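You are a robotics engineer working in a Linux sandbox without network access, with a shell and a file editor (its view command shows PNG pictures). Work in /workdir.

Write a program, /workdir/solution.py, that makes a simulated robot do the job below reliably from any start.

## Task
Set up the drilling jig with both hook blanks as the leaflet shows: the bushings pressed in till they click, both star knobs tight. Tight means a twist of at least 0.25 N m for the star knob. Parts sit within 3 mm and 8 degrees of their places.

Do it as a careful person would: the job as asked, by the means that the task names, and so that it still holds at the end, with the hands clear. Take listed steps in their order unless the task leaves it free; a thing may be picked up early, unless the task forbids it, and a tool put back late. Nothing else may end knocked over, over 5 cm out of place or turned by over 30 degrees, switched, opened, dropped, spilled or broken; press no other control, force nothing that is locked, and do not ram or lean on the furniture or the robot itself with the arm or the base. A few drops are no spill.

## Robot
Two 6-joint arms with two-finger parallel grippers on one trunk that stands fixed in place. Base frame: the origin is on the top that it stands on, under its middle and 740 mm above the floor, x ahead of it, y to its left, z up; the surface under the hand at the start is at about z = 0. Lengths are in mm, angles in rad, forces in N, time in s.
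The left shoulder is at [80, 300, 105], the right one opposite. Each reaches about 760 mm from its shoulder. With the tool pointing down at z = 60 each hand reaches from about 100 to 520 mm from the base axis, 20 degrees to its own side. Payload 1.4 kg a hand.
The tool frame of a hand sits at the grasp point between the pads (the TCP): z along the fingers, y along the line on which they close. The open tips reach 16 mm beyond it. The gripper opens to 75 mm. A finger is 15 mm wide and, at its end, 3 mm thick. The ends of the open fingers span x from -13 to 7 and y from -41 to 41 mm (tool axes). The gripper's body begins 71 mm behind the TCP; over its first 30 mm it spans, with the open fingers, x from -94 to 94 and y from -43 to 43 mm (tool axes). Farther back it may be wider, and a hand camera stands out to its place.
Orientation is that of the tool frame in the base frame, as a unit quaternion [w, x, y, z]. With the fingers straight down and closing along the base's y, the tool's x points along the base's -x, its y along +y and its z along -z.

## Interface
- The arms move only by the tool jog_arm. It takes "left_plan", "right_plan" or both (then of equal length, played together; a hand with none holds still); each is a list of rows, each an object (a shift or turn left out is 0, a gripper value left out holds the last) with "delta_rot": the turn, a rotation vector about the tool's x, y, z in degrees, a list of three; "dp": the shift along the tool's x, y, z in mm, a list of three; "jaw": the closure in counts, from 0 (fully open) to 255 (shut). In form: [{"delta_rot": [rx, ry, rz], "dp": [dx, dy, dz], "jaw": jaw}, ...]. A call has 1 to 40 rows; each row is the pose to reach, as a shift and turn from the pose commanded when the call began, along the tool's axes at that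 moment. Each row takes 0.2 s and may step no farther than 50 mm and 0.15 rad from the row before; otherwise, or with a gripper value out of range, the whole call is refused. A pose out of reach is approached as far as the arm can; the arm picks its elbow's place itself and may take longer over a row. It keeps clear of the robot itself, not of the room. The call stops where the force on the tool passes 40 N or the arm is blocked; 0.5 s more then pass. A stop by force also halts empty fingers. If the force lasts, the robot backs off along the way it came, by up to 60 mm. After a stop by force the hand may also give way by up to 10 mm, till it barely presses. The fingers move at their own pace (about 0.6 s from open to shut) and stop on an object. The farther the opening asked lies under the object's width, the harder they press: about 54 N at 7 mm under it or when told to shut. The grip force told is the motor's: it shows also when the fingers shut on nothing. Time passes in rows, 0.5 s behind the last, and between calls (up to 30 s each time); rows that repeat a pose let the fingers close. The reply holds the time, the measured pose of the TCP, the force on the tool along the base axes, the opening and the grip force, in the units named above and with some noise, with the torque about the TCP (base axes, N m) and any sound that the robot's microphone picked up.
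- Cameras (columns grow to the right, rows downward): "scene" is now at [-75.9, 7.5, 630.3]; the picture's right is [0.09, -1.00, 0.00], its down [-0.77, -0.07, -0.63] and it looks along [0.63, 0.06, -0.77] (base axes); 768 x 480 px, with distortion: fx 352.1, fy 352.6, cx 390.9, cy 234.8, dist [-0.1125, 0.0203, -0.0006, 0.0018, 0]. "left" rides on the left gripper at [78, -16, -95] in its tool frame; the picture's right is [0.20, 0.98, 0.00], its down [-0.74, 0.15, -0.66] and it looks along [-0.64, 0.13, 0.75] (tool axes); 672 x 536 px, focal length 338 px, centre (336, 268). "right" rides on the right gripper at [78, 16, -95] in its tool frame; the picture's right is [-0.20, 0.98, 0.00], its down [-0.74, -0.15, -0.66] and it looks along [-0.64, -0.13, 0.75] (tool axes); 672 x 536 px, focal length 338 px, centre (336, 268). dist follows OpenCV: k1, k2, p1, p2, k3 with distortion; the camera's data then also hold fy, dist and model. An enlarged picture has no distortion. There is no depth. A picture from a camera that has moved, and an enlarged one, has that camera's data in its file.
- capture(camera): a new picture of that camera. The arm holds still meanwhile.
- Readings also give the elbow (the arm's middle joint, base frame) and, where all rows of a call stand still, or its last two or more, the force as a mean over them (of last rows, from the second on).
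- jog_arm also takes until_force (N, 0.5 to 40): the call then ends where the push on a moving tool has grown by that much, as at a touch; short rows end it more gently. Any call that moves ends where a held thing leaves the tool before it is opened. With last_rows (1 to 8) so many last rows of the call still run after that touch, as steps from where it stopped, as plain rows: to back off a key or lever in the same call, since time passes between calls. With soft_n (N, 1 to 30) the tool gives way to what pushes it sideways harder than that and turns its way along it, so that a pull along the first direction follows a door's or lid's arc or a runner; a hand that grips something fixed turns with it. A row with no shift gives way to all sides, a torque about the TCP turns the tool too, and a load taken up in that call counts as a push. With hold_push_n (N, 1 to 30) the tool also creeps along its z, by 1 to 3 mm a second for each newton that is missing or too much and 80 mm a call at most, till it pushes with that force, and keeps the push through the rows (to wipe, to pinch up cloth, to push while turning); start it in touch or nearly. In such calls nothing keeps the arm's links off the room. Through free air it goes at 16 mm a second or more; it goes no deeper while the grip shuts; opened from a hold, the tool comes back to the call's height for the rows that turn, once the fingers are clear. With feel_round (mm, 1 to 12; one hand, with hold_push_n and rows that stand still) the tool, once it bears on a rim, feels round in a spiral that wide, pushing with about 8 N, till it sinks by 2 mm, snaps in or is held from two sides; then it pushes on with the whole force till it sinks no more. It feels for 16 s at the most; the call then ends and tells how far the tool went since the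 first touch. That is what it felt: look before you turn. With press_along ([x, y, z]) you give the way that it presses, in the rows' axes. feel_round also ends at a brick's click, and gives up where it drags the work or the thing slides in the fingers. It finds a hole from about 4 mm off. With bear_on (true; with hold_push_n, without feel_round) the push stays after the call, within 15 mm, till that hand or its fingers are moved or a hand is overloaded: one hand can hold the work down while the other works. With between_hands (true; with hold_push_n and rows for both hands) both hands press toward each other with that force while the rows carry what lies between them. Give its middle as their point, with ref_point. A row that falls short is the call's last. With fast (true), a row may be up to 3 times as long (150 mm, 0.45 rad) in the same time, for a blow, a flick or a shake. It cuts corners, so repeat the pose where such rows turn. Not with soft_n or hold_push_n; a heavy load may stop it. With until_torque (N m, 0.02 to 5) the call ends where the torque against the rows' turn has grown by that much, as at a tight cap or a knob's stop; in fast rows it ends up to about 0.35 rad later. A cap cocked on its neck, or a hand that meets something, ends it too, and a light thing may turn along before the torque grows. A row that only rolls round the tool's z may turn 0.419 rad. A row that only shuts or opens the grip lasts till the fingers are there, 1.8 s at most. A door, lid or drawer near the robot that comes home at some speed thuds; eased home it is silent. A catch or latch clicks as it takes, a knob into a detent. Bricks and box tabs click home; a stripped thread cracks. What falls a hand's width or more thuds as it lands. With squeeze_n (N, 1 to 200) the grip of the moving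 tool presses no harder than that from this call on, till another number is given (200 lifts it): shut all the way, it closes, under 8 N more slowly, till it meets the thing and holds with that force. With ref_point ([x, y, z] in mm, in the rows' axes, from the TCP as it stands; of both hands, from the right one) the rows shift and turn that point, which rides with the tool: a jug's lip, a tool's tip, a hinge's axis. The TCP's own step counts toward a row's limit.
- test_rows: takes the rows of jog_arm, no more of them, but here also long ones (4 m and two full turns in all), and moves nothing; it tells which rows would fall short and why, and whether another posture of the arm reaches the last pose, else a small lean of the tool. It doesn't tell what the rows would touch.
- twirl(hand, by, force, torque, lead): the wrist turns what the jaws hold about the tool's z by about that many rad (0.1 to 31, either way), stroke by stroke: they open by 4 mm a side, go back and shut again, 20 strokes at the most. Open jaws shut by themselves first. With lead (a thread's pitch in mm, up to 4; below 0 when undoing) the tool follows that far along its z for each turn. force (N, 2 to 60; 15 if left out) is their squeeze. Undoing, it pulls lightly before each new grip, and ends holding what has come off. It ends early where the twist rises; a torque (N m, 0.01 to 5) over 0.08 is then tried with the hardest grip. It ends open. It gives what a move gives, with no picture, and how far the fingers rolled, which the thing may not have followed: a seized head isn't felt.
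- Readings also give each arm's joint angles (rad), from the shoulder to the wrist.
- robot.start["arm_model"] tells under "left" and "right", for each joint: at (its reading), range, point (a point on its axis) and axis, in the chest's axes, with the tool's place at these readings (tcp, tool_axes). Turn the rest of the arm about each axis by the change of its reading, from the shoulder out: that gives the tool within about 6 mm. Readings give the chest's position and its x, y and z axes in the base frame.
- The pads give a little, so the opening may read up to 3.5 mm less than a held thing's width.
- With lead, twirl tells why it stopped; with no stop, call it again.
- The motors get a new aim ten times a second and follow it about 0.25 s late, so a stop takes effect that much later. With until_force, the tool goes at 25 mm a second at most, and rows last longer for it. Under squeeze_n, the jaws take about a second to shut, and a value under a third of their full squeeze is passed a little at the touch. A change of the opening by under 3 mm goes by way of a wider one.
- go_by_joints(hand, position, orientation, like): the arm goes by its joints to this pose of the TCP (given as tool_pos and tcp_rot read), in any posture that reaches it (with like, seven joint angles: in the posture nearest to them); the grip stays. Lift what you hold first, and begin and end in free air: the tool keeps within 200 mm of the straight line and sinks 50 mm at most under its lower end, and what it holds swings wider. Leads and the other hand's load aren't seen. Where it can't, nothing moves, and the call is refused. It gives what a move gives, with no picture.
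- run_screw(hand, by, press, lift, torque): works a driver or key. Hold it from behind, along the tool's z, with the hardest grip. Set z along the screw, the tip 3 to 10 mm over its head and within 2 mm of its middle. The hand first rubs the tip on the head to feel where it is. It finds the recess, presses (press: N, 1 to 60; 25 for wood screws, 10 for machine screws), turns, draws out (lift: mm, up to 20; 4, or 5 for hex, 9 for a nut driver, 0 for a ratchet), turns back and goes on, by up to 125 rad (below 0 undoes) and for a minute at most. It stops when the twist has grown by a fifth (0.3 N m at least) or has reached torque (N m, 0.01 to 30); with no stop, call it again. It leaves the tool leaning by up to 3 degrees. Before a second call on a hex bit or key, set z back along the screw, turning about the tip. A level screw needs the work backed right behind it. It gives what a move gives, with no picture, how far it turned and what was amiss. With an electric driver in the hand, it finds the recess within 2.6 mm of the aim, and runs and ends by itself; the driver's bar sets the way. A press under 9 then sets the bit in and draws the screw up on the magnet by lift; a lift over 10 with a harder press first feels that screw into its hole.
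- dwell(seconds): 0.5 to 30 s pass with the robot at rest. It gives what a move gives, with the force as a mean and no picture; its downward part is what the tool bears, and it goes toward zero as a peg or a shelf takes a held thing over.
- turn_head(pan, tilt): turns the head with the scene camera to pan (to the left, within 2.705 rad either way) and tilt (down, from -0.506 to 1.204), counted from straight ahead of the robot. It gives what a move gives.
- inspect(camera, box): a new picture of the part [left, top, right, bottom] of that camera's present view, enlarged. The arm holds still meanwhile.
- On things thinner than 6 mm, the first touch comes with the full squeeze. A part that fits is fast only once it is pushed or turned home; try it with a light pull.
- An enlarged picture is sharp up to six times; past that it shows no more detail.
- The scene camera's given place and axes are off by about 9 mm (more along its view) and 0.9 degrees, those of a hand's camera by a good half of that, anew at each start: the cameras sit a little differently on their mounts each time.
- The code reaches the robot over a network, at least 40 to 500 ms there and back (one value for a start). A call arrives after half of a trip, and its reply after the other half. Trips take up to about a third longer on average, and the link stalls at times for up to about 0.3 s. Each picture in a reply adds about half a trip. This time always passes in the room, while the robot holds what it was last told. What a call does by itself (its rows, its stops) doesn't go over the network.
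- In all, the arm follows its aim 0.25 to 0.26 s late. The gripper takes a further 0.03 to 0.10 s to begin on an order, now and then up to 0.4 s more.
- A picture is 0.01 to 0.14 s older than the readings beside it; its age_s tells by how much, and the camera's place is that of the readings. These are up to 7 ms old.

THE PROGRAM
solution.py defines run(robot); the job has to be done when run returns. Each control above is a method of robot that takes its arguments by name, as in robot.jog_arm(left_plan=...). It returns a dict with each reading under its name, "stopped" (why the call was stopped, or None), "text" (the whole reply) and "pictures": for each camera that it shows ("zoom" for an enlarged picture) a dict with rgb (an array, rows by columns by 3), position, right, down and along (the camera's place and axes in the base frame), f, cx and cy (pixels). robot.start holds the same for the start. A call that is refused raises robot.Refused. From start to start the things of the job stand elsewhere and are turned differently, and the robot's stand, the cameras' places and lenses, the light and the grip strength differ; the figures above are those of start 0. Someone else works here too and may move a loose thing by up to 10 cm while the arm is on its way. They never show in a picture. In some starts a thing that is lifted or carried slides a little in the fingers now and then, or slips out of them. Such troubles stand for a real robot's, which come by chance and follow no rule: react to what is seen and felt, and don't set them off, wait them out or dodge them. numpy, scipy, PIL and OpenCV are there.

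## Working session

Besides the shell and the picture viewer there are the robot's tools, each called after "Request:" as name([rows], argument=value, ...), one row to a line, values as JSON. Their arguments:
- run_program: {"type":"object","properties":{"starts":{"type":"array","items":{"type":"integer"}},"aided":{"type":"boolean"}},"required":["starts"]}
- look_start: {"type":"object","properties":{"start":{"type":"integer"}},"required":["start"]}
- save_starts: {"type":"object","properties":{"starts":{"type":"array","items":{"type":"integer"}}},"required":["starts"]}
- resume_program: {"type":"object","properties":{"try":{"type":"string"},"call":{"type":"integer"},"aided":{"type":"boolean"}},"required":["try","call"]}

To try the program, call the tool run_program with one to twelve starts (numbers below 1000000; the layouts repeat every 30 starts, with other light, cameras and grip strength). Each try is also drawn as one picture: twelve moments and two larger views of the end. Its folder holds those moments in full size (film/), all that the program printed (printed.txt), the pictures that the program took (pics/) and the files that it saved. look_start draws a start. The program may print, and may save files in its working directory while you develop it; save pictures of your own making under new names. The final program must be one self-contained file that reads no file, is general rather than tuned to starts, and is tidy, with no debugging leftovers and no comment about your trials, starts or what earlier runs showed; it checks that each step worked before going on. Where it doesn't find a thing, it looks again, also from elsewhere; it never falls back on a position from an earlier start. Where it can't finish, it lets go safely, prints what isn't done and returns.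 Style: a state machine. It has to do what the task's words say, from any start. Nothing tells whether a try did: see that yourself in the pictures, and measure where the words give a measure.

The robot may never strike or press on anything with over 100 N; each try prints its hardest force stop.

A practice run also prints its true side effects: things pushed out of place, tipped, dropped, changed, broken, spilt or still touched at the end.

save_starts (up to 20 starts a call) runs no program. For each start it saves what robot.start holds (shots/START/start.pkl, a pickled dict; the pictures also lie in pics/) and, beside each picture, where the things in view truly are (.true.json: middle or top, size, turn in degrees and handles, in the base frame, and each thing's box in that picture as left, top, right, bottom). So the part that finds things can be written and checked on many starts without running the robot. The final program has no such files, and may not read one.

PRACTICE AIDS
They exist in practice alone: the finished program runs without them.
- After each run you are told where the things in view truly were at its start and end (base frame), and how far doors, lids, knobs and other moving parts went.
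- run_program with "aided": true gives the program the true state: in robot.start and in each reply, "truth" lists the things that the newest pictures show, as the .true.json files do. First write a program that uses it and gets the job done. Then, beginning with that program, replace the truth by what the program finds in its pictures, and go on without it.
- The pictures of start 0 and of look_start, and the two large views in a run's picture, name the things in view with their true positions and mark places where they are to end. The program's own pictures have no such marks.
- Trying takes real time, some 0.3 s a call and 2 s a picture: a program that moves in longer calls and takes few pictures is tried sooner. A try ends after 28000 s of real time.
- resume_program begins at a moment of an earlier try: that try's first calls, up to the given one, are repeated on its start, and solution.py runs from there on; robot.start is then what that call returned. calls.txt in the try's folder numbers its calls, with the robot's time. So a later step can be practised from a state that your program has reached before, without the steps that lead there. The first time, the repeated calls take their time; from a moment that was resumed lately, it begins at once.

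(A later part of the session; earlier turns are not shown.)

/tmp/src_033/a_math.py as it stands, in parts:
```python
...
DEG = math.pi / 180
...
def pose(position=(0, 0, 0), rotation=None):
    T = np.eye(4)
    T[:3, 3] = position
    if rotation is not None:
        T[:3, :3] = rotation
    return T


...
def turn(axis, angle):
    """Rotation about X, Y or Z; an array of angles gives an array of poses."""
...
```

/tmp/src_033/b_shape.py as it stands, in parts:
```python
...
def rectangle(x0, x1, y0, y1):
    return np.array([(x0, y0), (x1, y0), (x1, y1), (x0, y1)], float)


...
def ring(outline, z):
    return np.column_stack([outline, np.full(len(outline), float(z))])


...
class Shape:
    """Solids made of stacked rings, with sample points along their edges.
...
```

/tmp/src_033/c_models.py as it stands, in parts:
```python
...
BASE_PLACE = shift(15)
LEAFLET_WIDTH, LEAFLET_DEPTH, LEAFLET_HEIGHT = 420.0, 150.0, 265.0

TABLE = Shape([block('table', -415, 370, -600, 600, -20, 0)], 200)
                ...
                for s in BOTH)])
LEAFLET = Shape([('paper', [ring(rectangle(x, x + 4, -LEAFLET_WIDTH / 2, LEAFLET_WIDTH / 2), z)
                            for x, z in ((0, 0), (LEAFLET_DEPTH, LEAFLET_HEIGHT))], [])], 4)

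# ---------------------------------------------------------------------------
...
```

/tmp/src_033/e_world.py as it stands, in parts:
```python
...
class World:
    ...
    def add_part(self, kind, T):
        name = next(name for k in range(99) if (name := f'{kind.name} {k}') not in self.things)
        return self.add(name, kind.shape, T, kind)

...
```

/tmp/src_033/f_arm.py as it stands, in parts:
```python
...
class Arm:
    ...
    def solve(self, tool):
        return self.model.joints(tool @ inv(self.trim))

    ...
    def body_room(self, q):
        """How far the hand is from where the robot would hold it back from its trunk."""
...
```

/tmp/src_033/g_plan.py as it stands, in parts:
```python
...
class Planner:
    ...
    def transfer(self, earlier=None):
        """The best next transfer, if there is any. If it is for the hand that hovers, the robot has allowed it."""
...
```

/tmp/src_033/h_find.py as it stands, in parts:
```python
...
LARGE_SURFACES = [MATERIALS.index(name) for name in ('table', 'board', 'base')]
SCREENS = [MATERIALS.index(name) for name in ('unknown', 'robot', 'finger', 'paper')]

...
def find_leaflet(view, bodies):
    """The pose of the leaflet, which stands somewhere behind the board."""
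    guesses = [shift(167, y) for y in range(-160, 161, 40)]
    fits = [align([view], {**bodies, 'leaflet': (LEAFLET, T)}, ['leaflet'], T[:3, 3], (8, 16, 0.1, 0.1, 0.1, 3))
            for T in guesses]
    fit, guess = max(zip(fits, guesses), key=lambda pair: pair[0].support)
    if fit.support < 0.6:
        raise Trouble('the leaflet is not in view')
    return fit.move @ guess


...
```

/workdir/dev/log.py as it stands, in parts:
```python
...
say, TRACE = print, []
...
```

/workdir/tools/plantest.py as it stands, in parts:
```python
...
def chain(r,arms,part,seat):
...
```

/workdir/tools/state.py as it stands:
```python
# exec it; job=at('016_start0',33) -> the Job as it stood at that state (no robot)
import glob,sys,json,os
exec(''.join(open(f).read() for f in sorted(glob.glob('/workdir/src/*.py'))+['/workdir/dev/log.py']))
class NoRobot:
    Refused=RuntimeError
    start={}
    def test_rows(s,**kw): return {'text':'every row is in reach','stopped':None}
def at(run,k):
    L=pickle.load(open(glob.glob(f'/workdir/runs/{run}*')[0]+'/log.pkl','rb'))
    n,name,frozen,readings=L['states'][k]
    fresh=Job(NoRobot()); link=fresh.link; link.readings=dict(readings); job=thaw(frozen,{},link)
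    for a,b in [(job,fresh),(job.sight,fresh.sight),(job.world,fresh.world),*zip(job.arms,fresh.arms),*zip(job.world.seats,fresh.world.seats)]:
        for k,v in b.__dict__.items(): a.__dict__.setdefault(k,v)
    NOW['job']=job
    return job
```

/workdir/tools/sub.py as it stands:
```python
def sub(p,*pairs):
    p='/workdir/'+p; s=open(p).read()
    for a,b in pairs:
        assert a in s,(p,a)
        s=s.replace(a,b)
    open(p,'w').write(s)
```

View /tmp/m.png

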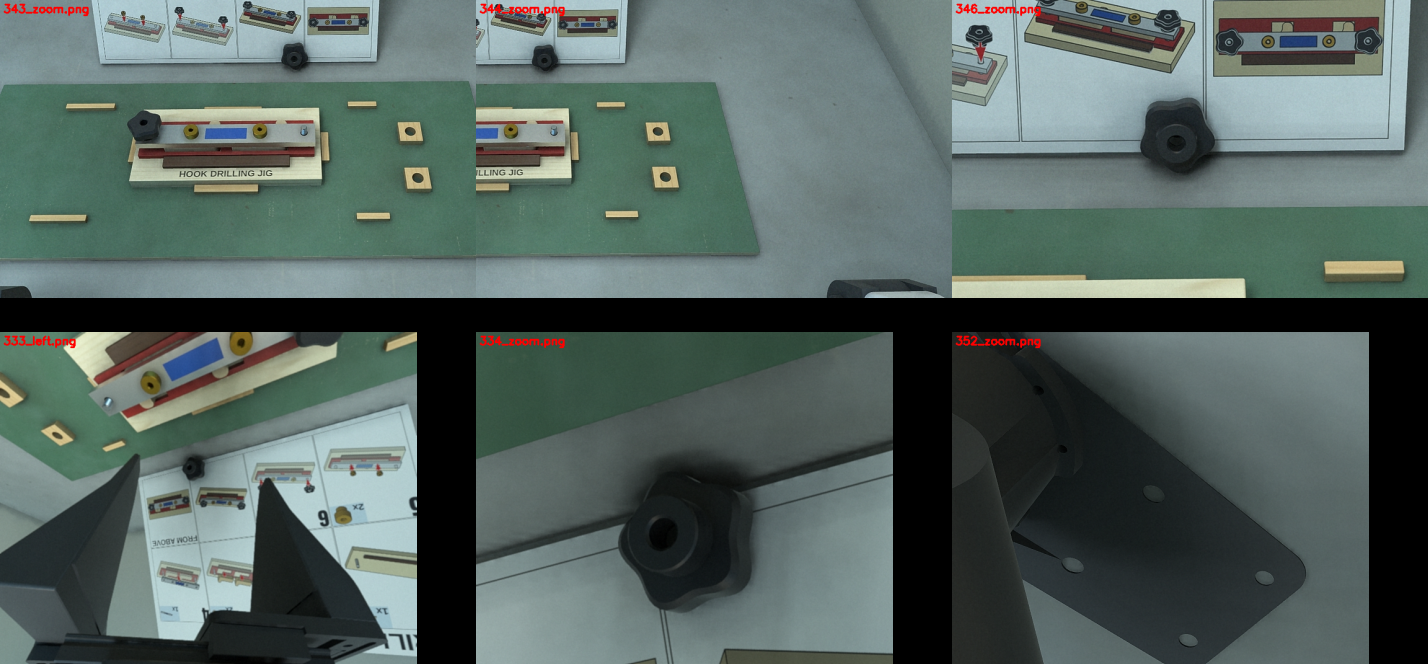

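```bash
cd /workdir; python tools/pics.py 033_start62 3 0.62 117 120 124 127 131 138; cat tools/falltest.py; sed -n 131,158p src/c_models.py; grep -n "paper" src/d_vision.py
```

```text
# python tools/falltest.py KIND_INDEX count layouts...: how often a fallen part can be picked up
exec(open('/workdir/tools/plantest.py').read().rsplit('if __name__',1)[0])
def fall(ter,kind,T):
    P=kind.shape.points[::4]; P=np.vstack([P,kind.bulk]) if kind.long else P; best=None; c=np.zeros(2)
    for span in (40,10,2.5):
        g=lattice(c-span,c+span,span/4); R=turn(X,g[:,0]*DEG)@turn(Y,g[:,1]*DEG*(.6 if kind.long else 1))
        Ts=pose(T[:3,3])@pose((0,0,0),T[:3,:3])@R; z=-ter.room(apply(Ts,P),-2,0); k=(z+1e-4*norm(g,axis=1)).argmin(); c=g[k]
    return shift(z=z[k])@Ts[k]
if __name__=='__main__':
  idx,count=int(sys.argv[1]),int(sys.argv[2]); tally=Counter()
  for n in map(int,sys.argv[3:]):
    r,arms=setup(n); w=r.w; rng=np.random.default_rng(n)
    for seat in w.seats[:idx]:
        p=(w.loose(seat.kind) or [w.add_part(seat.kind,np.eye(4))])[0]; p.pose=w.seat_pose(seat); seat.part=p
    seat=w.seats[idx]; part=(w.loose(seat.kind) or [w.add_part(seat.kind,np.eye(4))])[0]; ter=w.terrain(part); home=part.pose[:3,3].copy(); goal=w.seat_pose(seat)[:3,3]
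    for k in range(count):
        a=rng.random(); xy=home*a+goal*(1-a)+rng.normal(size=3)*25
        rolls=[0,0,180] if seat.kind.long else [0,90,180] if seat.kind.round else [0,0,90,180,270]
        part.pose=fall(ter,seat.kind,shift(*xy[:2],100)@turn(Z,rng.uniform(0,6.3))@turn(X,rng.choice(rolls)*DEG))
        c=chain(r,arms,part,seat); ok='NONE' not in c and 'NOMEET' not in c; tally[ok]+=1
        if not ok: say(n,part.pose[:3,3].round(),f'y{heading(part.pose)/DEG:.0f} up',part.pose[2,:3].round(2),c)
  say(tally)
                      for flip in (BOTH if fold == 1 or pinch.axis == Z else (1,))
                      for rank in range(len(pinch.depths)) for lean in LEANS]

    def _attitudes(self, fold):
        """The ways in which the part may lie, each with its odds."""
        if self.round:
            tilts = [turn(Y, tilt * DEG) for tilt in (0, 25, 50, 75, 100, 125, 155, 180)]
        else:
            tilts = [turn(X, tilt * DEG) for tilt in ((0, 90, 270) if self.long else (0, 90, 180, 270))]
        for number, tilt in enumerate(tilts):
            count = max(round(16 * norm(tilt[:2, 2])), 1) if self.round else round(self.radius / 1.5 / fold)
            for yaw in np.arange(count) * 360 / count / (1 if self.round else fold):
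                yield turn(Z, yaw * DEG) @ tilt, 0.95 if number else 1.0

    @staticmethod
    def _grip(pinch, flip, rank, lean, hulls):
        y, z = flip * np.eye(3)[pinch.axis], -np.eye(3)[Y if pinch.axis == Z else Z]
        square = pose(pinch.centre, np.stack([np.cross(y, z), y, z], 1))
        tool = square @ turn(Y, lean) @ shift(z=pinch.depths[rank] - TIP)
        fingers = apply(tool, finger_points(pinch.width + 4, (TIP, 10, 4, -2, -8, -14, -20, -30, -40)))
        blocked = any(np.any(np.all(fingers @ hull[:, :3].T + hull[:, 3] < 1, 1)) for hull in hulls)
        return Grip(tool, pinch, math.inf if blocked else 0.6 * rank + pinch.cost)

    def lowest(self, T):
        return apply(T, self.shape.vertices)[:, 2].min()

    def highest(self, T):
        return apply(T, self.shape.vertices)[:, 2].max()
```

View /tmp/m.png

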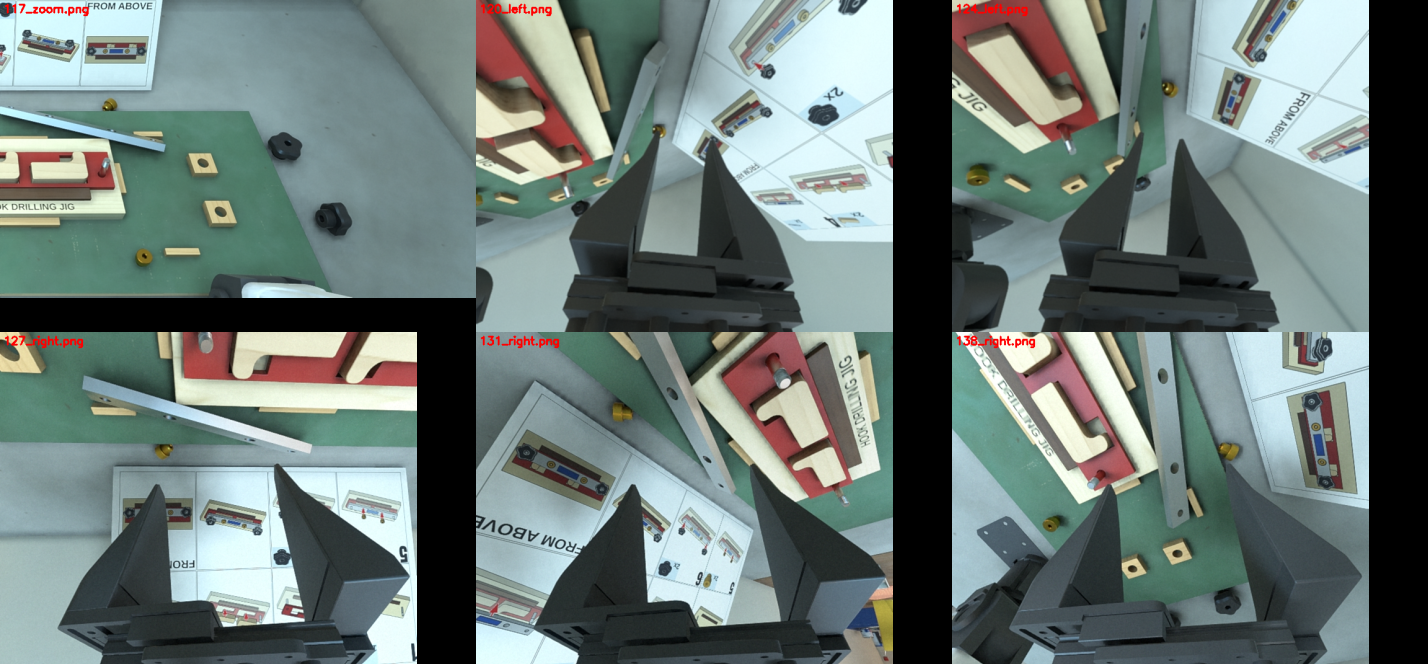

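```bash
cd /workdir; cat tools/plantest.py; cat tools/fliptest.py; sed -n 1,40p src/d_vision.py
```

```text
exec(open('/workdir/tools/fake.py').read().split("if __name__")[0])
def setup(n):
    r=Fake(n); link=Link(r); arms=[Arm(link,'left',1),Arm(link,'right',-1)]
    for a in arms: a.model.site=r.B@a.stand
    return r,arms
def lean(T): return math.degrees(math.acos(np.clip(-T[2,2],-1,1)))
def chain(r,arms,part,seat):
    out=[]; T0=part.pose
    for k in range(5):
        P=Planner(r.w,arms,part,seat); t=P.transfer()
        if not t: out.append('NONE'); break
        out.append(f'{t.arm.name[0]} w{t.pinch.width} s{t.skew/DEG:.0f} lean {lean(t.pick):.0f}>{lean(t.put):.0f}')
        if t.goal is Goal.SEAT: break
        if t.goal is Goal.HAND:
            t.arm.held,t.arm.hold=part,turn(Z,t.skew)@inv(t.pick)@part.pose
            try: offer,t2=P.meeting(t.arm)
            except NoWay: out.append('NOMEET'); break
            part.pose=offer@t.arm.hold; t.arm.held=None; t2.arm.hold=inv(t2.pick)@part.pose; out[-1]+=f' MEET {(part.pose[:3,3]-r.B[:3,3]).round()} x{part.pose[:3,0].round(1)} z{part.pose[:3,2].round(1)}'; t=t2
        if t.goal is Goal.SEAT: out[-1]+=f' SEAT lean {lean(t.put):.0f}'; break
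        part.pose=t.put@turn(Z,t.skew)@inv(t.pick)@part.pose
        r.settle(part); out[-1]+=f' at {part.pose[:2,3].round()} t{math.degrees(math.acos(np.clip(part.pose[2,2],-1,1))):.0f}'
    part.pose=T0; return out
if __name__=='__main__':
  for n in map(int,sys.argv[1:]):
    r,arms=setup(n); w=r.w
    for seat in w.seats:
        parts=w.loose(seat.kind)
        if not parts: say(n,seat.name,'no part'); continue
        part=max(parts,key=lambda p:p.pose[1,3]); t=time.time(); c=chain(r,arms,part,seat)
        if len(c)>1 or 'NONE' in c or c[0].split()[2]!='s0': say(n,seat.name,part.pose[:3,3].round(),f't{math.degrees(math.acos(np.clip(part.pose[2,2],-1,1))):.0f}',c,f'{time.time()-t:.1f}s')
        part.pose=w.seat_pose(seat); seat.part=part
exec(open('/workdir/tools/plantest.py').read().rsplit('if __name__',1)[0])
for n in map(int,sys.argv[1:]):
    r,arms=setup(n); w=r.w; rng=np.random.default_rng(n)
    for seat in w.seats[:4]:
        parts=w.loose(seat.kind)
        if not parts: continue
        part=parts[0]
        if seat.kind.long:
            for roll in (180,180,90):
                for _ in range(200):
                    T=shift(rng.uniform(-120,60),(1 if seat.kind is PLATE else -1)*rng.uniform(130,300))@turn(Z,rng.uniform(0,6.3))@turn(X,roll*DEG)
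                    ter=w.terrain(part)
                    if ter.height(apply(T,seat.kind.bulk),3).max()<23: break
                part.pose=shift(z=-ter.room(apply(T,seat.kind.shape.points),0,0))@T
                t=time.time(); c=chain(r,arms,part,seat)
                say(n,seat.name,roll,part.pose[:3,3].round(),f'y{heading(part.pose)/DEG:.0f}',c,f'{time.time()-t:.1f}s')
        part.pose=w.seat_pose(seat); seat.part=part

# ---------------------------------------------------------------------------
# Vision: solids are drawn where they are believed to be, and their edges are
# moved onto the edges of the picture
# ---------------------------------------------------------------------------

NEAR_PLANE = 15.0
TONE = np.array([[1 / 3, 1 / 3, 1 / 3], [1, -1, 0], [0, -1, 1]], np.float32)
CONTRAST = np.array([1.0, 1.3, 1.3], np.float32)
SHADE = 0.5


def tones(rgb):
    """Log brightness, redness and blueness."""
    return np.log(np.asarray(rgb, np.float32) + 8) @ TONE.T


class View:
    """A picture without distortion, and the pose of the camera that took it."""

    def __init__(self, picture, camera_pose):
        self.rgb = cv2.GaussianBlur(np.asarray(picture['rgb'], np.float32), (0, 0), 0.6)
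        self.height, self.width = self.rgb.shape[:2]
        self.f = float(picture['f'])
        self.centre = np.array([picture['cx'], picture['cy']], float) - 0.5
        self.pose = camera_pose
        self.cast = None

    def project(self, points):
        local = apply(inv(self.pose), points)
        return self.pixels(local), local[..., 2]

    def pixels(self, local):
        return local[..., :2] / np.maximum(local[..., 2:], 1e-3) * self.f + self.centre

    def rays(self, uv):
        uv = np.asarray(uv, float)
        return np.concatenate([(uv - self.centre) / self.f, np.ones(uv.shape[:-1] + (1,))], -1)

    def on_plane(self, uv, z):
```

```bash
cd /workdir; sed -n 1,48p src/b_shape.py; grep -n "def likeness" -A12 src/*.py; sed -n 45,78p src/c_models.py
```

```text
# ---------------------------------------------------------------------------
# Solids
# ---------------------------------------------------------------------------

# Log brightness, redness and blueness of each material, and their spreads.
PALETTE = {
    'unknown': (4.80, -0.10, -0.10, 3.00, 3.00, 3.00),
    'robot': (4.80, -0.10, -0.10, 3.00, 3.00, 3.00),
    'table': (5.00, -0.19, -0.02, 0.40, 0.08, 0.08),
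    'paper': (5.30, -0.19, 0.00, 0.40, 0.10, 0.10),
    'board': (4.58, -0.41, -0.17, 0.40, 0.10, 0.09),
    'base': (5.15, -0.10, -0.17, 0.50, 0.09, 0.11),
    'cleat': (4.90, 0.00, -0.31, 0.50, 0.11, 0.13),
    'fence': (4.37, 0.05, -0.20, 0.40, 0.15, 0.13),
    'red': (4.35, 0.64, -0.07, 0.50, 0.25, 0.15),
    'blank': (4.80, -0.07, -0.21, 0.60, 0.10, 0.14),
    'steel': (4.95, -0.15, -0.07, 0.55, 0.12, 0.13),
    'blue': (4.66, -0.55, 0.51, 0.40, 0.20, 0.20),
    'brass': (4.25, 0.03, -1.00, 0.60, 0.25, 0.35),
    'black': (4.00, -0.20, 0.00, 0.50, 0.12, 0.13),
    'foot': (4.39, -0.19, 0.02, 0.45, 0.10, 0.10),
    'finger': (3.90, -0.20, 0.03, 0.50, 0.11, 0.11),
}
MATERIALS = list(PALETTE)
COLOURS = np.array(list(PALETTE.values()), np.float32)


def rectangle(x0, x1, y0, y1):
    return np.array([(x0, y0), (x1, y0), (x1, y1), (x0, y1)], float)


def arc(x, y, radius, start, end, count):
    a = np.linspace(start, end, count) * DEG
    return np.stack([x + radius * np.cos(a), y + radius * np.sin(a)], 1)


def circle(radius, x=0.0, y=0.0, count=28):
    return arc(x, y, radius, 0, 360, count + 1)[:-1]


def inset(outline, by):
    """A counter-clockwise outline with its sides moved inward."""
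    side = np.roll(outline, -1, 0) - outline
    inward = np.stack([-side[:, 1], side[:, 0]], 1) / norm(side, axis=1)[:, None]
    before = np.roll(inward, 1, 0)
    return outline + by * (inward + before) / (1 + np.sum(inward * before, 1))[:, None]

src/d_vision.py:118:def likeness(tone, material, shade=0.0):
src/d_vision.py-119-    """From 0 to 1: how well the tones suit the materials, if shadow may take so much off their brightness."""
src/d_vision.py-120-    model = COLOURS[material]
src/d_vision.py-121-    miss = tone - model[..., :3]
src/d_vision.py-122-    miss[..., 0] -= np.clip(miss[..., 0], -shade, 0)
src/d_vision.py-123-    return np.exp(-0.25 * np.sum((miss / model[..., 3:]) ** 2, -1))
src/d_vision.py-124-
src/d_vision.py-125-
src/d_vision.py-126-class Edges:
src/d_vision.py-127-    """The visible edge points of some bodies in a view, and the picture's edges near each."""
src/d_vision.py-128-
src/d_vision.py-129-    CHOICES = 4
src/d_vision.py-130-
# Sections of a finger in the tool frame: z, back and front x, inner and outer y from the pad.
FINGER_SECTIONS = np.array([(-60.8, -88.0, 4.0, 5.45, 25.2), (-48.7, -63.4, 6.0, 3.07, 23.2),
                            (-11.4, -28.7, 6.66, 0.64, 7.05), (11.6, -8.7, 6.3, -0.25, 3.3),
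                            (TIP, -3.4, 5.85, 0.0, 2.64)])
PALM = Shape([block('finger', -92, 4, -45, 45, -100, -70)], 200)


def finger_shape(side, with_carriage):
    rings = [ring(rectangle(back, front, *sorted((side * inner, side * outer))), z)
             for z, back, front, inner, outer in FINGER_SECTIONS]
    carriage = [block('finger', -15.8, 6.3, -35.4 * side, 22.9 * side, -68.8, -63)] if with_carriage else []
    return Shape([('finger', rings, []), *carriage], 1.0)


FINGERS = {(side, carriage): finger_shape(side, carriage) for side in BOTH for carriage in (False, True)}


def finger_points(opening, levels):
    """Points on both fingers' sections at these levels."""
    points = []
    for z in levels:
        back, front, inner, outer = (np.interp(z, FINGER_SECTIONS[:, 0], column) for column in FINGER_SECTIONS.T[1:])
        points.append(lattice((back, inner + opening / 2, z), (front, outer + opening / 2, z), 7 - z / 8))
    points = np.vstack(points)
    return np.vstack([points, points * (1, -1, 1)])


def hand_points(side, opening):
    """Points on the fingertips, on the rest of the fingers, and on the body and its camera."""
    body = np.vstack([lattice((-92, -45, -100), (6, 45, -70), 30), lattice((-80, -36, -170), (-8, 36, -130), 40),
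                      lattice((66, -14, -116), (94, 14, -90), 14) - (0, 16 * side, 0)])
    return finger_points(opening, (TIP, 11.6, 6)), finger_points(opening, (-2, -11, -23, -36, -49, -61)), body
```

```bash
cd /workdir; grep -m2 "out of reach" runs/033_start21/trace.txt | cut -c100-500; cat > /tmp/e1.py <<'E'
exec(open('/workdir/tools/sub.py').read())
sub('src/c_models.py',
("""LEAFLET_WIDTH, LEAFLET_DEPTH, LEAFLET_HEIGHT = 420.0, 150.0, 265.0
""",""),
("""LEAFLET = Shape([('paper', [ring(rectangle(x, x + 4, -LEAFLET_WIDTH / 2, LEAFLET_WIDTH / 2), z)
                            for x, z in ((0, 0), (LEAFLET_DEPTH, LEAFLET_HEIGHT))], [])], 4)
""","""# The leaflet leans back. Only its lower margin is free of pictures that could be taken for parts.
LEAFLET_SECTIONS = [ring(rectangle(150 * k, 150 * k + 4, -210, 210), 265 * k) for k in (0, 0.14, 1)]
LEAFLET = Shape([('paper', LEAFLET_SECTIONS[:2], []), ('unknown', LEAFLET_SECTIONS[1:], [])], 200)
LEAFLET_OUTLINE = Shape([('paper', LEAFLET_SECTIONS[::2], [])], 4)
"""))
sub('src/h_find.py',
("('unknown', 'robot', 'finger', 'paper')","('unknown', 'robot', 'finger')"),
("'leaflet': (LEAFLET, T)}","'leaflet': (LEAFLET_OUTLINE, T)}"))
E
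python /tmp/e1.py; grep -rn "LEAFLET_\(WIDTH\|DEPTH\|HEIGHT\)" src dev tools | head; cat tools/resurvey.py; cat dev/log.py | head -120
```

```text
  left hand out of reach, approached as far as the arm can: row 25 (row 25: the arm would meet the other arm; short by 20.0 mm and 0.0 rad)
left hand out of reach, approached as far as the arm can: row 26 (row 26: the arm would meet the other arm; short by 9.0 mm and 0.017 rad)
# re-runs locate_board + first survey of logged runs; prints finds against the truth. usage: resurvey.py RUN...
exec(open('/workdir/tools/dev.py').read())
def true_things(n):
    for r in glob.glob(f'runs/01[02]_start{n%30}/log.pkl'):
        L=pickle.load(open(r,'rb'))
        if L.get('truth'): return L['truth']
    return truth(n)
def metas(L):
    m={}
    for f in L['fits']:
        for meta,_ in f['views']: m[meta['file']]=meta
    for f in L.get('finds',[]): m[f['view'][0]['file']]=f['view'][0]
    for meta,*_ in L.get('survey',[]): m[meta['file']]=meta
    return m
class Replay:
    Refused=RuntimeError
    def __init__(s,L):
        s.L=L; s.m=metas(L); ks=[k for k,(c,kw,r) in enumerate(L['calls']) if c=='inspect' and kw['camera']=='scene']
        s.ks=[ks[0]]+[k for k in ks[1:] if L['calls'][k][1]['box'][2]-L['calls'][k][1]['box'][0]<700][:3]; s.start=dict(L['calls'][2][2])
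    def turn_head(s,**kw): return {}
    def inspect(s,**kw):
        k=s.ks.pop(0); f=f'{k+2:03d}_zoom.png'; return {**s.L['calls'][k][2],'pictures':{'zoom':{**s.m[f],'rgb':cv2.imread(s.L['files'][f])[...,::-1]}}}
_finds=Finder.finds; got=[]
def finds(self,*a):
    out=_finds(self,*a); got.extend((self.kind,f.pose,f.score) for f in out); return out
Finder.finds=finds
for r in sys.argv[1:]:
    L=load(r); job=Job(Replay(L)); n=int(L['run'].split('start')[1]); tr=true_things(n); b=np.array([o for o in tr if 'board' in o['name']][0]['centre'])*[1,1,0]
    got.clear(); t=time.time(); job.sight.locate_board(0,.86); job.sight.survey(); line=[]
    for kind in KINDS:
        T=[(np.array(o['centre'])-b,o['tilt']) for o in tr if NAMED.get(o['name']) is kind]; mine=[(P,s) for k,P,s in got if k is kind]
        near=lambda P,c: norm(P[:3,3]-c)<12
        for c,tl in T:
            best=max([(s,P) for P,s in mine if near(P,c)],key=lambda p:p[0],default=None)
            line.append(f'{kind.name.split()[1]} '+(f'{best[0]:.2f}'+(f'(t{tl:.0f}>{math.degrees(math.acos(np.clip(best[1][2,2],-1,1))):.0f})' if abs(tl-math.degrees(math.acos(np.clip(best[1][2,2],-1,1))))>15 else '') if best else f'MISS{c.round()}'))
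        line+=[f'[false {kind.name.split()[1]} {s:.2f} {P[:2,3].round()}]' for P,s in mine if s>.3 and not any(near(P,c) for c,_ in T)]
    print(r,f'{time.time()-t:.0f}s',' '.join(line),flush=True)
# ---- development only: logging
import pickle, time, traceback
np.set_printoptions(precision=2, suppress=True, linewidth=200)
LOG = {'calls': [], 'fits': [], 'states': []}
SHAPES = {id(v): k for k, v in dict(TABLE=TABLE, BOARD=BOARD, FITTINGS=FITTINGS, BASE=BASE, LEAFLET=LEAFLET, POST=POST, PEDESTAL=PEDESTAL, FOOT=FOOT, PALM=PALM).items()}
SHAPES.update({id(v): f'FINGERS[{k}]' for k, v in FINGERS.items()}); SHAPES.update({id(v): f'LIMBS[{k}]' for k, v in enumerate(LIMBS)})
for _n in ('PLATE', 'BLANK', 'BAR', 'BUSHING', 'KNOB'):
    SHAPES[id(eval(_n))] = _n; SHAPES[id(eval(_n).shape)] = _n + '.shape'
    SHAPES.update({id(g): f'{_n}.grips[{k}]' for k, g in enumerate(eval(_n).grips)})
NOW = {'job': None, 'truth': None}
VERBOSE = True
say, TRACE = print, []
def print(*a): TRACE.append(' '.join(map(str, a)))
_call = Link.call
def call(self, control, **kw):
    reply = _call(self, control, **kw)
    n = len(LOG['calls']) + 1
    for name, p in reply.get('pictures', {}).items(): p['file'] = f'{n + 1:03d}_{name}.png'
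    if reply.get('truth'): NOW['truth'] = reply['truth']
    LOG['calls'].append((control, kw, {k: v for k, v in reply.items() if k not in ('pictures', 'truth')}))
    if control == 'test_rows': print(f'    #{n} test', reply['text'][:60], '...', reply['text'][-70:])
    elif control not in ('capture', 'inspect', 'turn_head') and VERBOSE:
        h = kw.get('hand') or ('left' if 'left_plan' in kw else 'right'); arm = NOW['job'].arms[h == 'right']
        rows = kw.get(h + '_plan', [])
        extra = [l for l in reply['text'].split('\n') if not l.startswith(('time:', 'left_', 'right_', 'chest', 'head', 'left joints', 'right joints', 'truth'))]
        print(f"    #{n} t{reply['time']:.1f} {control[:5]} {h[0]} n{len(rows)}", {k: v for k, v in kw.items() if 'plan' not in k and k != 'press_along'} or '', 'tool', arm.tool[:3, 3], 'F', reply[h + '_wrist_force'], 'Tz', reply[h + '_torque'][2], 'w', arm.width, reply[h + '_grasp_force'], reply['stopped'] or '', ' | '.join(extra)[:400])
    return reply
Link.call = call
_view = View.__init__
def view_init(self, picture, T):
    _view(self, picture, T); self.meta = {k: v for k, v in picture.items() if k != 'rgb'}
View.__init__ = view_init
def packed(bodies): return {n: (SHAPES.get(id(s)), T.copy()) for n, (s, T) in bodies.items()}
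_align = align
def align(views, bodies, names, pivot, sigma, axes=np.eye(3), riders=(), **kw):
    t = time.process_time(); fit = _align(views, bodies, names, pivot, sigma, axes, riders, **kw)
    LOG['fits'].append(dict(views=[(v.meta, v.pose.copy()) for v in views], bodies=packed(bodies), names=list(names), pivot=np.array(pivot, float), sigma=np.array(sigma, float), axes=axes.copy(), riders=list(riders), move=fit.move, support=fit.support, count=fit.count))
    if VERBOSE and names[0] not in ('part', 'leaflet'): print(f"      fit{len(LOG['fits']) - 1} {views[0].meta.get('file')} {names[0]} sup {fit.support:.2f} n{fit.count}", (apply(fit.move, pivot) - pivot) @ axes, rot_vector(fit.move) @ axes / DEG, f'{time.process_time() - t:.1f}s')
    return fit
def freeze(o, seen):
    if isinstance(o, Link): return ('@', 'LINK')
    if isinstance(o, (Planner, Terrain)): return None
    if isinstance(o, Counter): return ('@', 'Counter()')
    if isinstance(o, View): return ('@view', o.meta, o.pose.copy(), o.rgb.shape)
    if isinstance(o, Goal): return ('@', 'Goal.' + o.name)
    if isinstance(o, State): return ('@', 'State.' + o.name)
    if isinstance(o, (Shape, Kind, Grip)): return ('@', SHAPES[id(o)])
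    if isinstance(o, (list, tuple)): return type(o)(freeze(x, seen) for x in o)
    if isinstance(o, dict): return {k: freeze(v, seen) for k, v in o.items()}
    if hasattr(o, '__dict__'):
        if id(o) in seen: return ('@ref', seen[id(o)])
        seen[id(o)] = len(seen)
        return ('@obj', type(o).__name__, seen[id(o)], freeze(o.__dict__, seen))
    return o
def thaw(o, seen, link):
    if isinstance(o, tuple) and o and isinstance(o[0], str) and o[0].startswith('@'):
        if o[0] == '@': return link if o[1] == 'LINK' else eval(o[1])
        if o[0] == '@view': return View({**o[1], 'rgb': np.zeros(o[3])}, o[2])
        if o[0] == '@ref': return seen[o[1]]
        x = seen[o[2]] = object.__new__(eval(o[1])); x.__dict__.update(thaw(o[3], seen, link)); return x
    if isinstance(o, (list, tuple)): return type(o)(thaw(x, seen, link) for x in o)
    if isinstance(o, dict): return {k: thaw(v, seen, link) for k, v in o.items()}
    return o
def logged(state):
    inner = getattr(Job, state.name.lower())
    def method(self):
        n = len(LOG['calls']); tr = self.transfer
        LOG['states'].append((n, state.name, freeze(self, {}), {k: v for k, v in self.link.readings.items() if k not in ('pictures', 'truth', 'arm_model')}))
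        print(f"== [{len(LOG['states']) - 1}] call {n} t{self.link.readings['time']:.0f} {state.name}", self.seat.name if self.seat else '', f'{tr.arm.name} lean {math.degrees(math.atan2(-tr.pick[2, 0], -tr.pick[2, 2])):.0f} skew {tr.skew / DEG:.0f} pinch {tr.pinch.centre} {tr.pinch.axis} {tr.goal.name}' if tr and state.name in ('APPROACH', 'GRASP') else '')
        try: return inner(self)
        except Exception as e:
            if not isinstance(e, Trouble): print('BUG', traceback.format_exc()[-900:].replace('\n', '\n   '))
            raise
    setattr(Job, state.name.lower(), method)
for _s in State:
    if _s is not State.END: logged(_s)
_finds = Finder.finds
def finds(self, *a):
    t = time.process_time(); out = _finds(self, *a)
    LOG.setdefault('finds', []).append(dict(view=(self.view.meta, self.view.pose.copy()), kind=SHAPES[id(self.kind)], colour=MATERIALS[self.colour], bodies=packed(self.bodies), args=a, out=[(f.pose, f.score) for f in out]))
    print(f"      find{len(LOG['finds']) - 1} {self.view.meta.get('file')} {self.kind.name} {MATERIALS[self.colour]} {time.process_time() - t:.1f}s", *(f"| {f.score:.2f} {f.pose[:3, 3].round(1)} t{math.degrees(math.acos(np.clip(f.pose[2, 2], -1, 1))):.0f} y{heading(f.pose) / DEG:.0f}" for f in out if f.score > .15))
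    return out
Finder.finds = finds
_misfit = Job.misfit
def misfit(self, T):
    out = _misfit(self, T); print('   misfit', np.round(out, 1)); return out
Job.misfit = misfit
_wind = Job.wind
def wind(self, seat, depth, **kw):
    z = seat.part.pose[2, 3]; out = _wind(self, seat, depth, **kw); print(' knob', seat.name, round(out[0], 2), out[1], 'counted', round(z - LEAD * out[0], 2), 'seen', seat.part.pose[:3, 3]); return out
Job.wind = wind
RESUME = None
def run(robot):
    NOW['truth'] = robot.start.get('truth')
    job, state = Job(robot), State.ORIENT
    if RESUME:
        import base64, zlib
        n, name, frozen, readings = pickle.loads(zlib.decompress(base64.b64decode(RESUME)))
        link = job.link; link.readings = {**readings, **robot.start}
        fresh = job; job = thaw(frozen, {}, link); state = State[name]
        for a, b in [(job, fresh), (job.sight, fresh.sight), (job.world, fresh.world), *zip(job.arms, fresh.arms), *zip(job.world.seats, fresh.world.seats)]:
            for k, v in b.__dict__.items(): a.__dict__.setdefault(k, v)
        if job.part and job.seat and job.part.name in job.world.things: job.planner = Planner(job.world, job.arms, job.part, job.seat)
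    NOW['job'] = job
    try:
        job.run(state)
    except Exception:
        say(traceback.format_exc()[-600:]); print(traceback.format_exc())
    finally:
        for arm in job.arms: print(arm.name, 'errors', arm.model.errors[:3], arm.model.errors[3:] / DEG, 'mount', arm.mount[:3, 3])
        LOG['world'] = packed(job.world.bodies())
        pickle.dump(LOG, open('log.pkl', 'wb')); open('trace.txt', 'w').write('\n'.join(TRACE) + '\n')
        say(' / '.join(t[:110] for t in TRACE if not t.startswith((' ', '==', 'left errors', 'right errors')))[-700:])
```

```bash
cd /workdir; cat tools/finds.py; cat tools/dev.py | head -60
```

```text
# usage: finds.py RUN:k ...   re-runs logged finds, crops with overlay -> /tmp/m.png
exec(open('/workdir/tools/dev.py').read())
def finder_of(L,k):
    f=L['finds'][k]; v=view_of(L,*f['view']); bodies=unpacked(f['bodies']); kind=eval(f['kind'])
    return Finder(v,kind,f.get('colour',kind.material),bodies,Terrain({n:b for n,b in bodies.items() if 'finger' not in n and 'limb' not in n})),f
def crop(v,kind,T,bodies=None,size=220):
    uv,d=v.project(T[:3,3]); sc=size/(2.9*kind.radius*v.f/d)
    im=overlay(v,{**bodies,'p':(kind.shape,T)},['p'],sc=sc) if bodies is not None else cv2.resize(np.clip(v.rgb[...,::-1]*1.3,0,255).astype(np.uint8),None,fx=sc,fy=sc,interpolation=cv2.INTER_CUBIC)
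    return cv2.getRectSubPix(im,(size,size),tuple(float(a) for a in uv*sc))
def tilt(T): return math.degrees(math.acos(np.clip(T[2,2],-1,1)))
if __name__=='__main__':
    ims=[]; logs={}
    for a in sys.argv[1:]:
        r,k=a.split(':'); L=logs.get(r) or logs.setdefault(r,load(r)); F,f=finder_of(L,int(k)); t=time.time(); a0=f['args']; out=F.finds(*((pose(a0[0]),a0[1]) if a0 and np.ndim(a0[0])==1 else a0))
        print(a,f'{time.time()-t:.1f}s',[(round(o.score,2),o.pose[:3,3].round(1),round(tilt(o.pose))) for o in out])
        if out: ims+=[crop(F.view,F.kind,out[0].pose),crop(F.view,F.kind,out[0].pose,F.bodies)]
    grid(ims,6,'/tmp/m.png')
import pickle, glob, json, os, sys, time
exec(''.join(open(f).read() for f in sorted(glob.glob('/workdir/src/*.py'))))
np.set_printoptions(precision=2,suppress=True,linewidth=170)
def qpose(p,q): return pose(p,Rotation.from_quat(np.roll(q,-1)).as_matrix())
def overlay(view,bodies,names,out=None,sc=1):
    d=Drawing(view,bodies); e=Edges(d,bodies,names,2)
    im=cv2.resize(np.clip(view.rgb[...,::-1],0,255).astype(np.uint8),None,fx=sc,fy=sc,interpolation=cv2.INTER_CUBIC)
    for (u,v),o in zip(e.uv,e.outline): cv2.circle(im,(int(((u+.5)*sc-.5)*16),int(((v+.5)*sc-.5)*16)),10,(255,0,255) if o else (0,255,255),-1,cv2.LINE_AA,4)
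    if out: cv2.imwrite(out,im)
    return im
def grid(ims,cols,out,sc=1):
    ims=[cv2.resize(i,None,fx=sc,fy=sc,interpolation=cv2.INTER_AREA) for i in ims]
    H=max(i.shape[0] for i in ims);W=max(i.shape[1] for i in ims); M=np.zeros(((len(ims)+cols-1)//cols*H,cols*W,3),np.uint8)
    for k,i in enumerate(ims): M[k//cols*H:k//cols*H+i.shape[0],k%cols*W:k%cols*W+i.shape[1]]=i
    cv2.imwrite(out,M)
NAMED={'red nest plate':PLATE,'guide bar':BAR,'hook blank':BLANK,'drill bushing':BUSHING,'star knob':KNOB}
def truth(s): return json.load(open(f'shots/{s%30}/pics/000_scene.true.json'))['things']
class FakeRobot:
    Refused=RuntimeError
    def __init__(s,n): s.start=pickle.load(open(f'shots/{n}/start.pkl','rb'))
def load(run):
    """log of a run, with the picture files of its fits resolved"""
    run=run if run.startswith('runs') else glob.glob(f'runs/{run}*')[0]
    L=pickle.load(open(run+'/log.pkl','rb')); L['run']=run
    files=[f for f in sorted(glob.glob(run+'/pics/*.png')) if not os.path.basename(f).startswith('000_')]
    names=[f'{k+2:03d}_'+('zoom' if c=='inspect' else kw['camera'])+'.png' for k,(c,kw,r) in enumerate(L['calls']) if c in('capture','inspect')]
    L['files']=dict(zip(names,files[len(files)-len(names):])); return L
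def view_of(L,meta,T): return View({**meta,'rgb':cv2.imread(L['files'][meta['file']])[...,::-1]},T.copy())
def unpacked(b): return {n:(eval(s),T) for n,(s,T) in b.items()}
def fit_args(L,k):
    f=L['fits'][k]; return [view_of(L,*v) for v in f['views']],unpacked(f['bodies']),f['names'],f['pivot'],f['sigma'],f['axes'],f['riders']
def fit_picture(L,k,sc=1):
    f=L['fits'][k]; views,bodies,names,*_=fit_args(L,k)
    moved={n:(s,f['move']@T if n in names or n in f['riders'] else T) for n,(s,T) in bodies.items()}
    im=overlay(views[0],moved,names,sc=sc); cv2.putText(im,f"{k} {names[0]} {f['support']:.2f}",(5,20),0,.6,(0,0,255),2); return im
```

```bash
cd /workdir; OMP_NUM_THREADS=1 python tools/finds.py 033_start21:51 033_start21:52 033_start21:53 033_start21:54 033_start21:45 033_start21:46 2>&1 | cut -c1-220
```

```text
033_start21:51 4.5s [(np.float64(0.72), array([169.8, -85.2,  22.2]), 123), (np.float64(0.14), array([-58.8,  89.4,  37.2]), 60), (np.float64(0.13), array([-50.2, -58.8,  43.1]), 119)]
033_start21:52 2.3s [(np.float64(0.71), array([170. , -85.3,  22.2]), 123), (np.float64(0.15), array([-48.8, -57.6,  46.8]), 118)]
033_start21:53 1.7s [(np.float64(0.54), array([168. , -85.3,  22. ]), 129)]
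033_start21:54 1.8s [(np.float64(0.51), array([168.1, -85.2,  22. ]), 129)]
033_start21:45 1.2s [(np.float64(0.76), array([169.8, -86.3,  22.2]), 123)]
033_start21:46 2.6s [(np.float64(0.54), array([172.1, -87.7,  22.3]), 122)]
```

View /tmp/m.png

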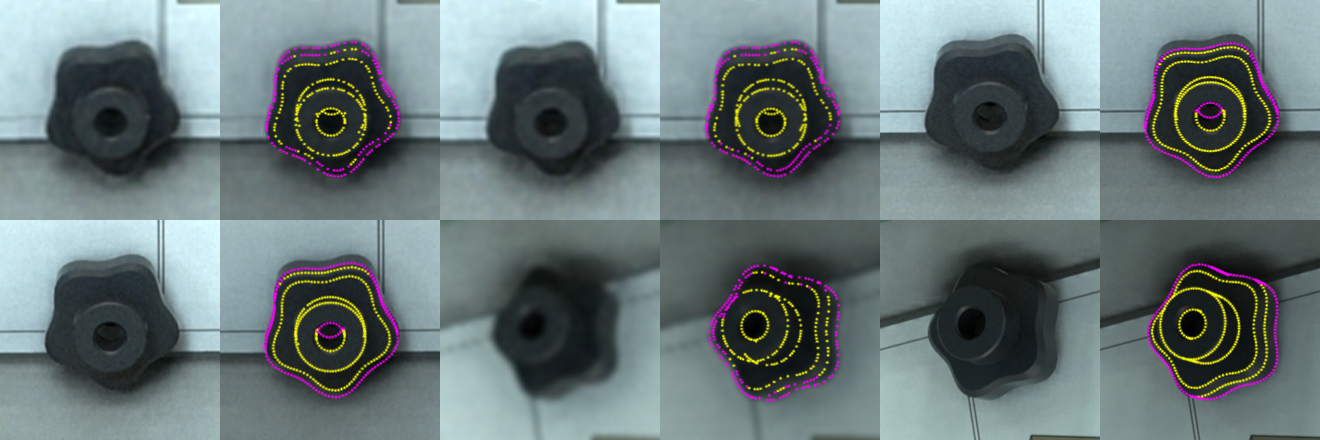

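```bash
cd /workdir; cat > tools/hard.py <<'E'
# chains for the hard real states
exec(open('/workdir/tools/state.py').read().split("if __name__")[0])
src=open('/workdir/tools/plantest.py').read(); exec(src[src.index('def lean'):src.index('if __name__==')])
class R:
    def __init__(s,job): s.w=job.world; s.B=job.world.things['post'].pose
    def settle(s,part): pass
def show(name,job,part):
    for a in job.arms: a.barred=[]; a.mishaps=[]
    t=time.time(); say(name,part.pose[:3,3].round(),part.pose[2,:3].round(2),chain(R(job),job.arms,part,job.seat),f'{time.time()-t:.1f}s')
    tr=Planner(job.world,job.arms,part,job.seat).transfer()
    if tr: q=tr.arm.solve(tr.pick); say('    q',(q/DEG).round(),'body',tr.arm.body_room(q).round(),'tool z',tr.pick[:3,2].round(2),'y',tr.pick[:3,1].round(2),tr.pinch)
job=at('033_start21',55); T=pose((169.8,-85.2,22.2))@turn(Y,123*DEG); show('21',job,job.world.add_part(KNOB,T))
for k in (30,34,39):
    job=at('033_start62',k); show(f'62:{k}',job,job.part)
for run in ('032_start44','032_start74'):
    job=at(run,13); show(run,job,job.part)
E
OMP_NUM_THREADS=1 python tools/hard.py
```

```text
21 [170. -85.  22.] [-0.84  0.   -0.54] ['l w40 s0 lean 19>45 at [ 100. -275.] t97', 'r w40 s0 lean 45>53 at [ 100. -275.] t0', 'r w40 s0 lean 15>15'] 25.8s
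    q [ 37.  46.  60.  54. 101.  33.] body 291.0 tool z [ 0.33  0.   -0.94] y [0. 1. 0.] Pinch(centre=(0, 0, 5), axis=1, width=40, depths=(6.5, 3.5), cost=0.0)
62:30 [ 92. -86.  25.] [ 0.01  0.69 -0.73] ['NONE'] 0.1s
62:34 [ 91. -85.  27.] [-0.02 -0.69 -0.72] ['NONE'] 0.1s
62:39 [ 92. -85.  25.] [ 0.01  0.68 -0.73] ['NONE'] 0.1s
032_start44 [-138. -265.   21.] [-0.97 -0.19 -0.14] ['r w25 s0 lean 39>9 at [ 100. -275.] t90', 'r w40 s0 lean 53>38 at [ 100. -275.] t0', 'r w40 s0 lean 0>0'] 16.3s
    q [-75.  12. 135.  69.  80.  -1.] body 15.0 tool z [ 0.04  0.62 -0.78] y [0.98 0.11 0.14] Pinch(centre=(0, 0, 0), axis=2, width=25, depths=(6, 2), cost=5)
032_start74 [-138. -265.   21.] [-0.57  0.81 -0.13] ['r w25 s0 lean 39>3 at [ 100. -275.] t90', 'r w40 s0 lean 52>38 at [ 100. -275.] t0', 'r w40 s0 lean 0>0'] 19.6s
    q [-76.  12. 135.  69.  80.  -0.] body 14.0 tool z [ 0.04  0.63 -0.78] y [0.99 0.1  0.13] Pinch(centre=(0, 0, 0), axis=2, width=25, depths=(6, 2), cost=5)
```

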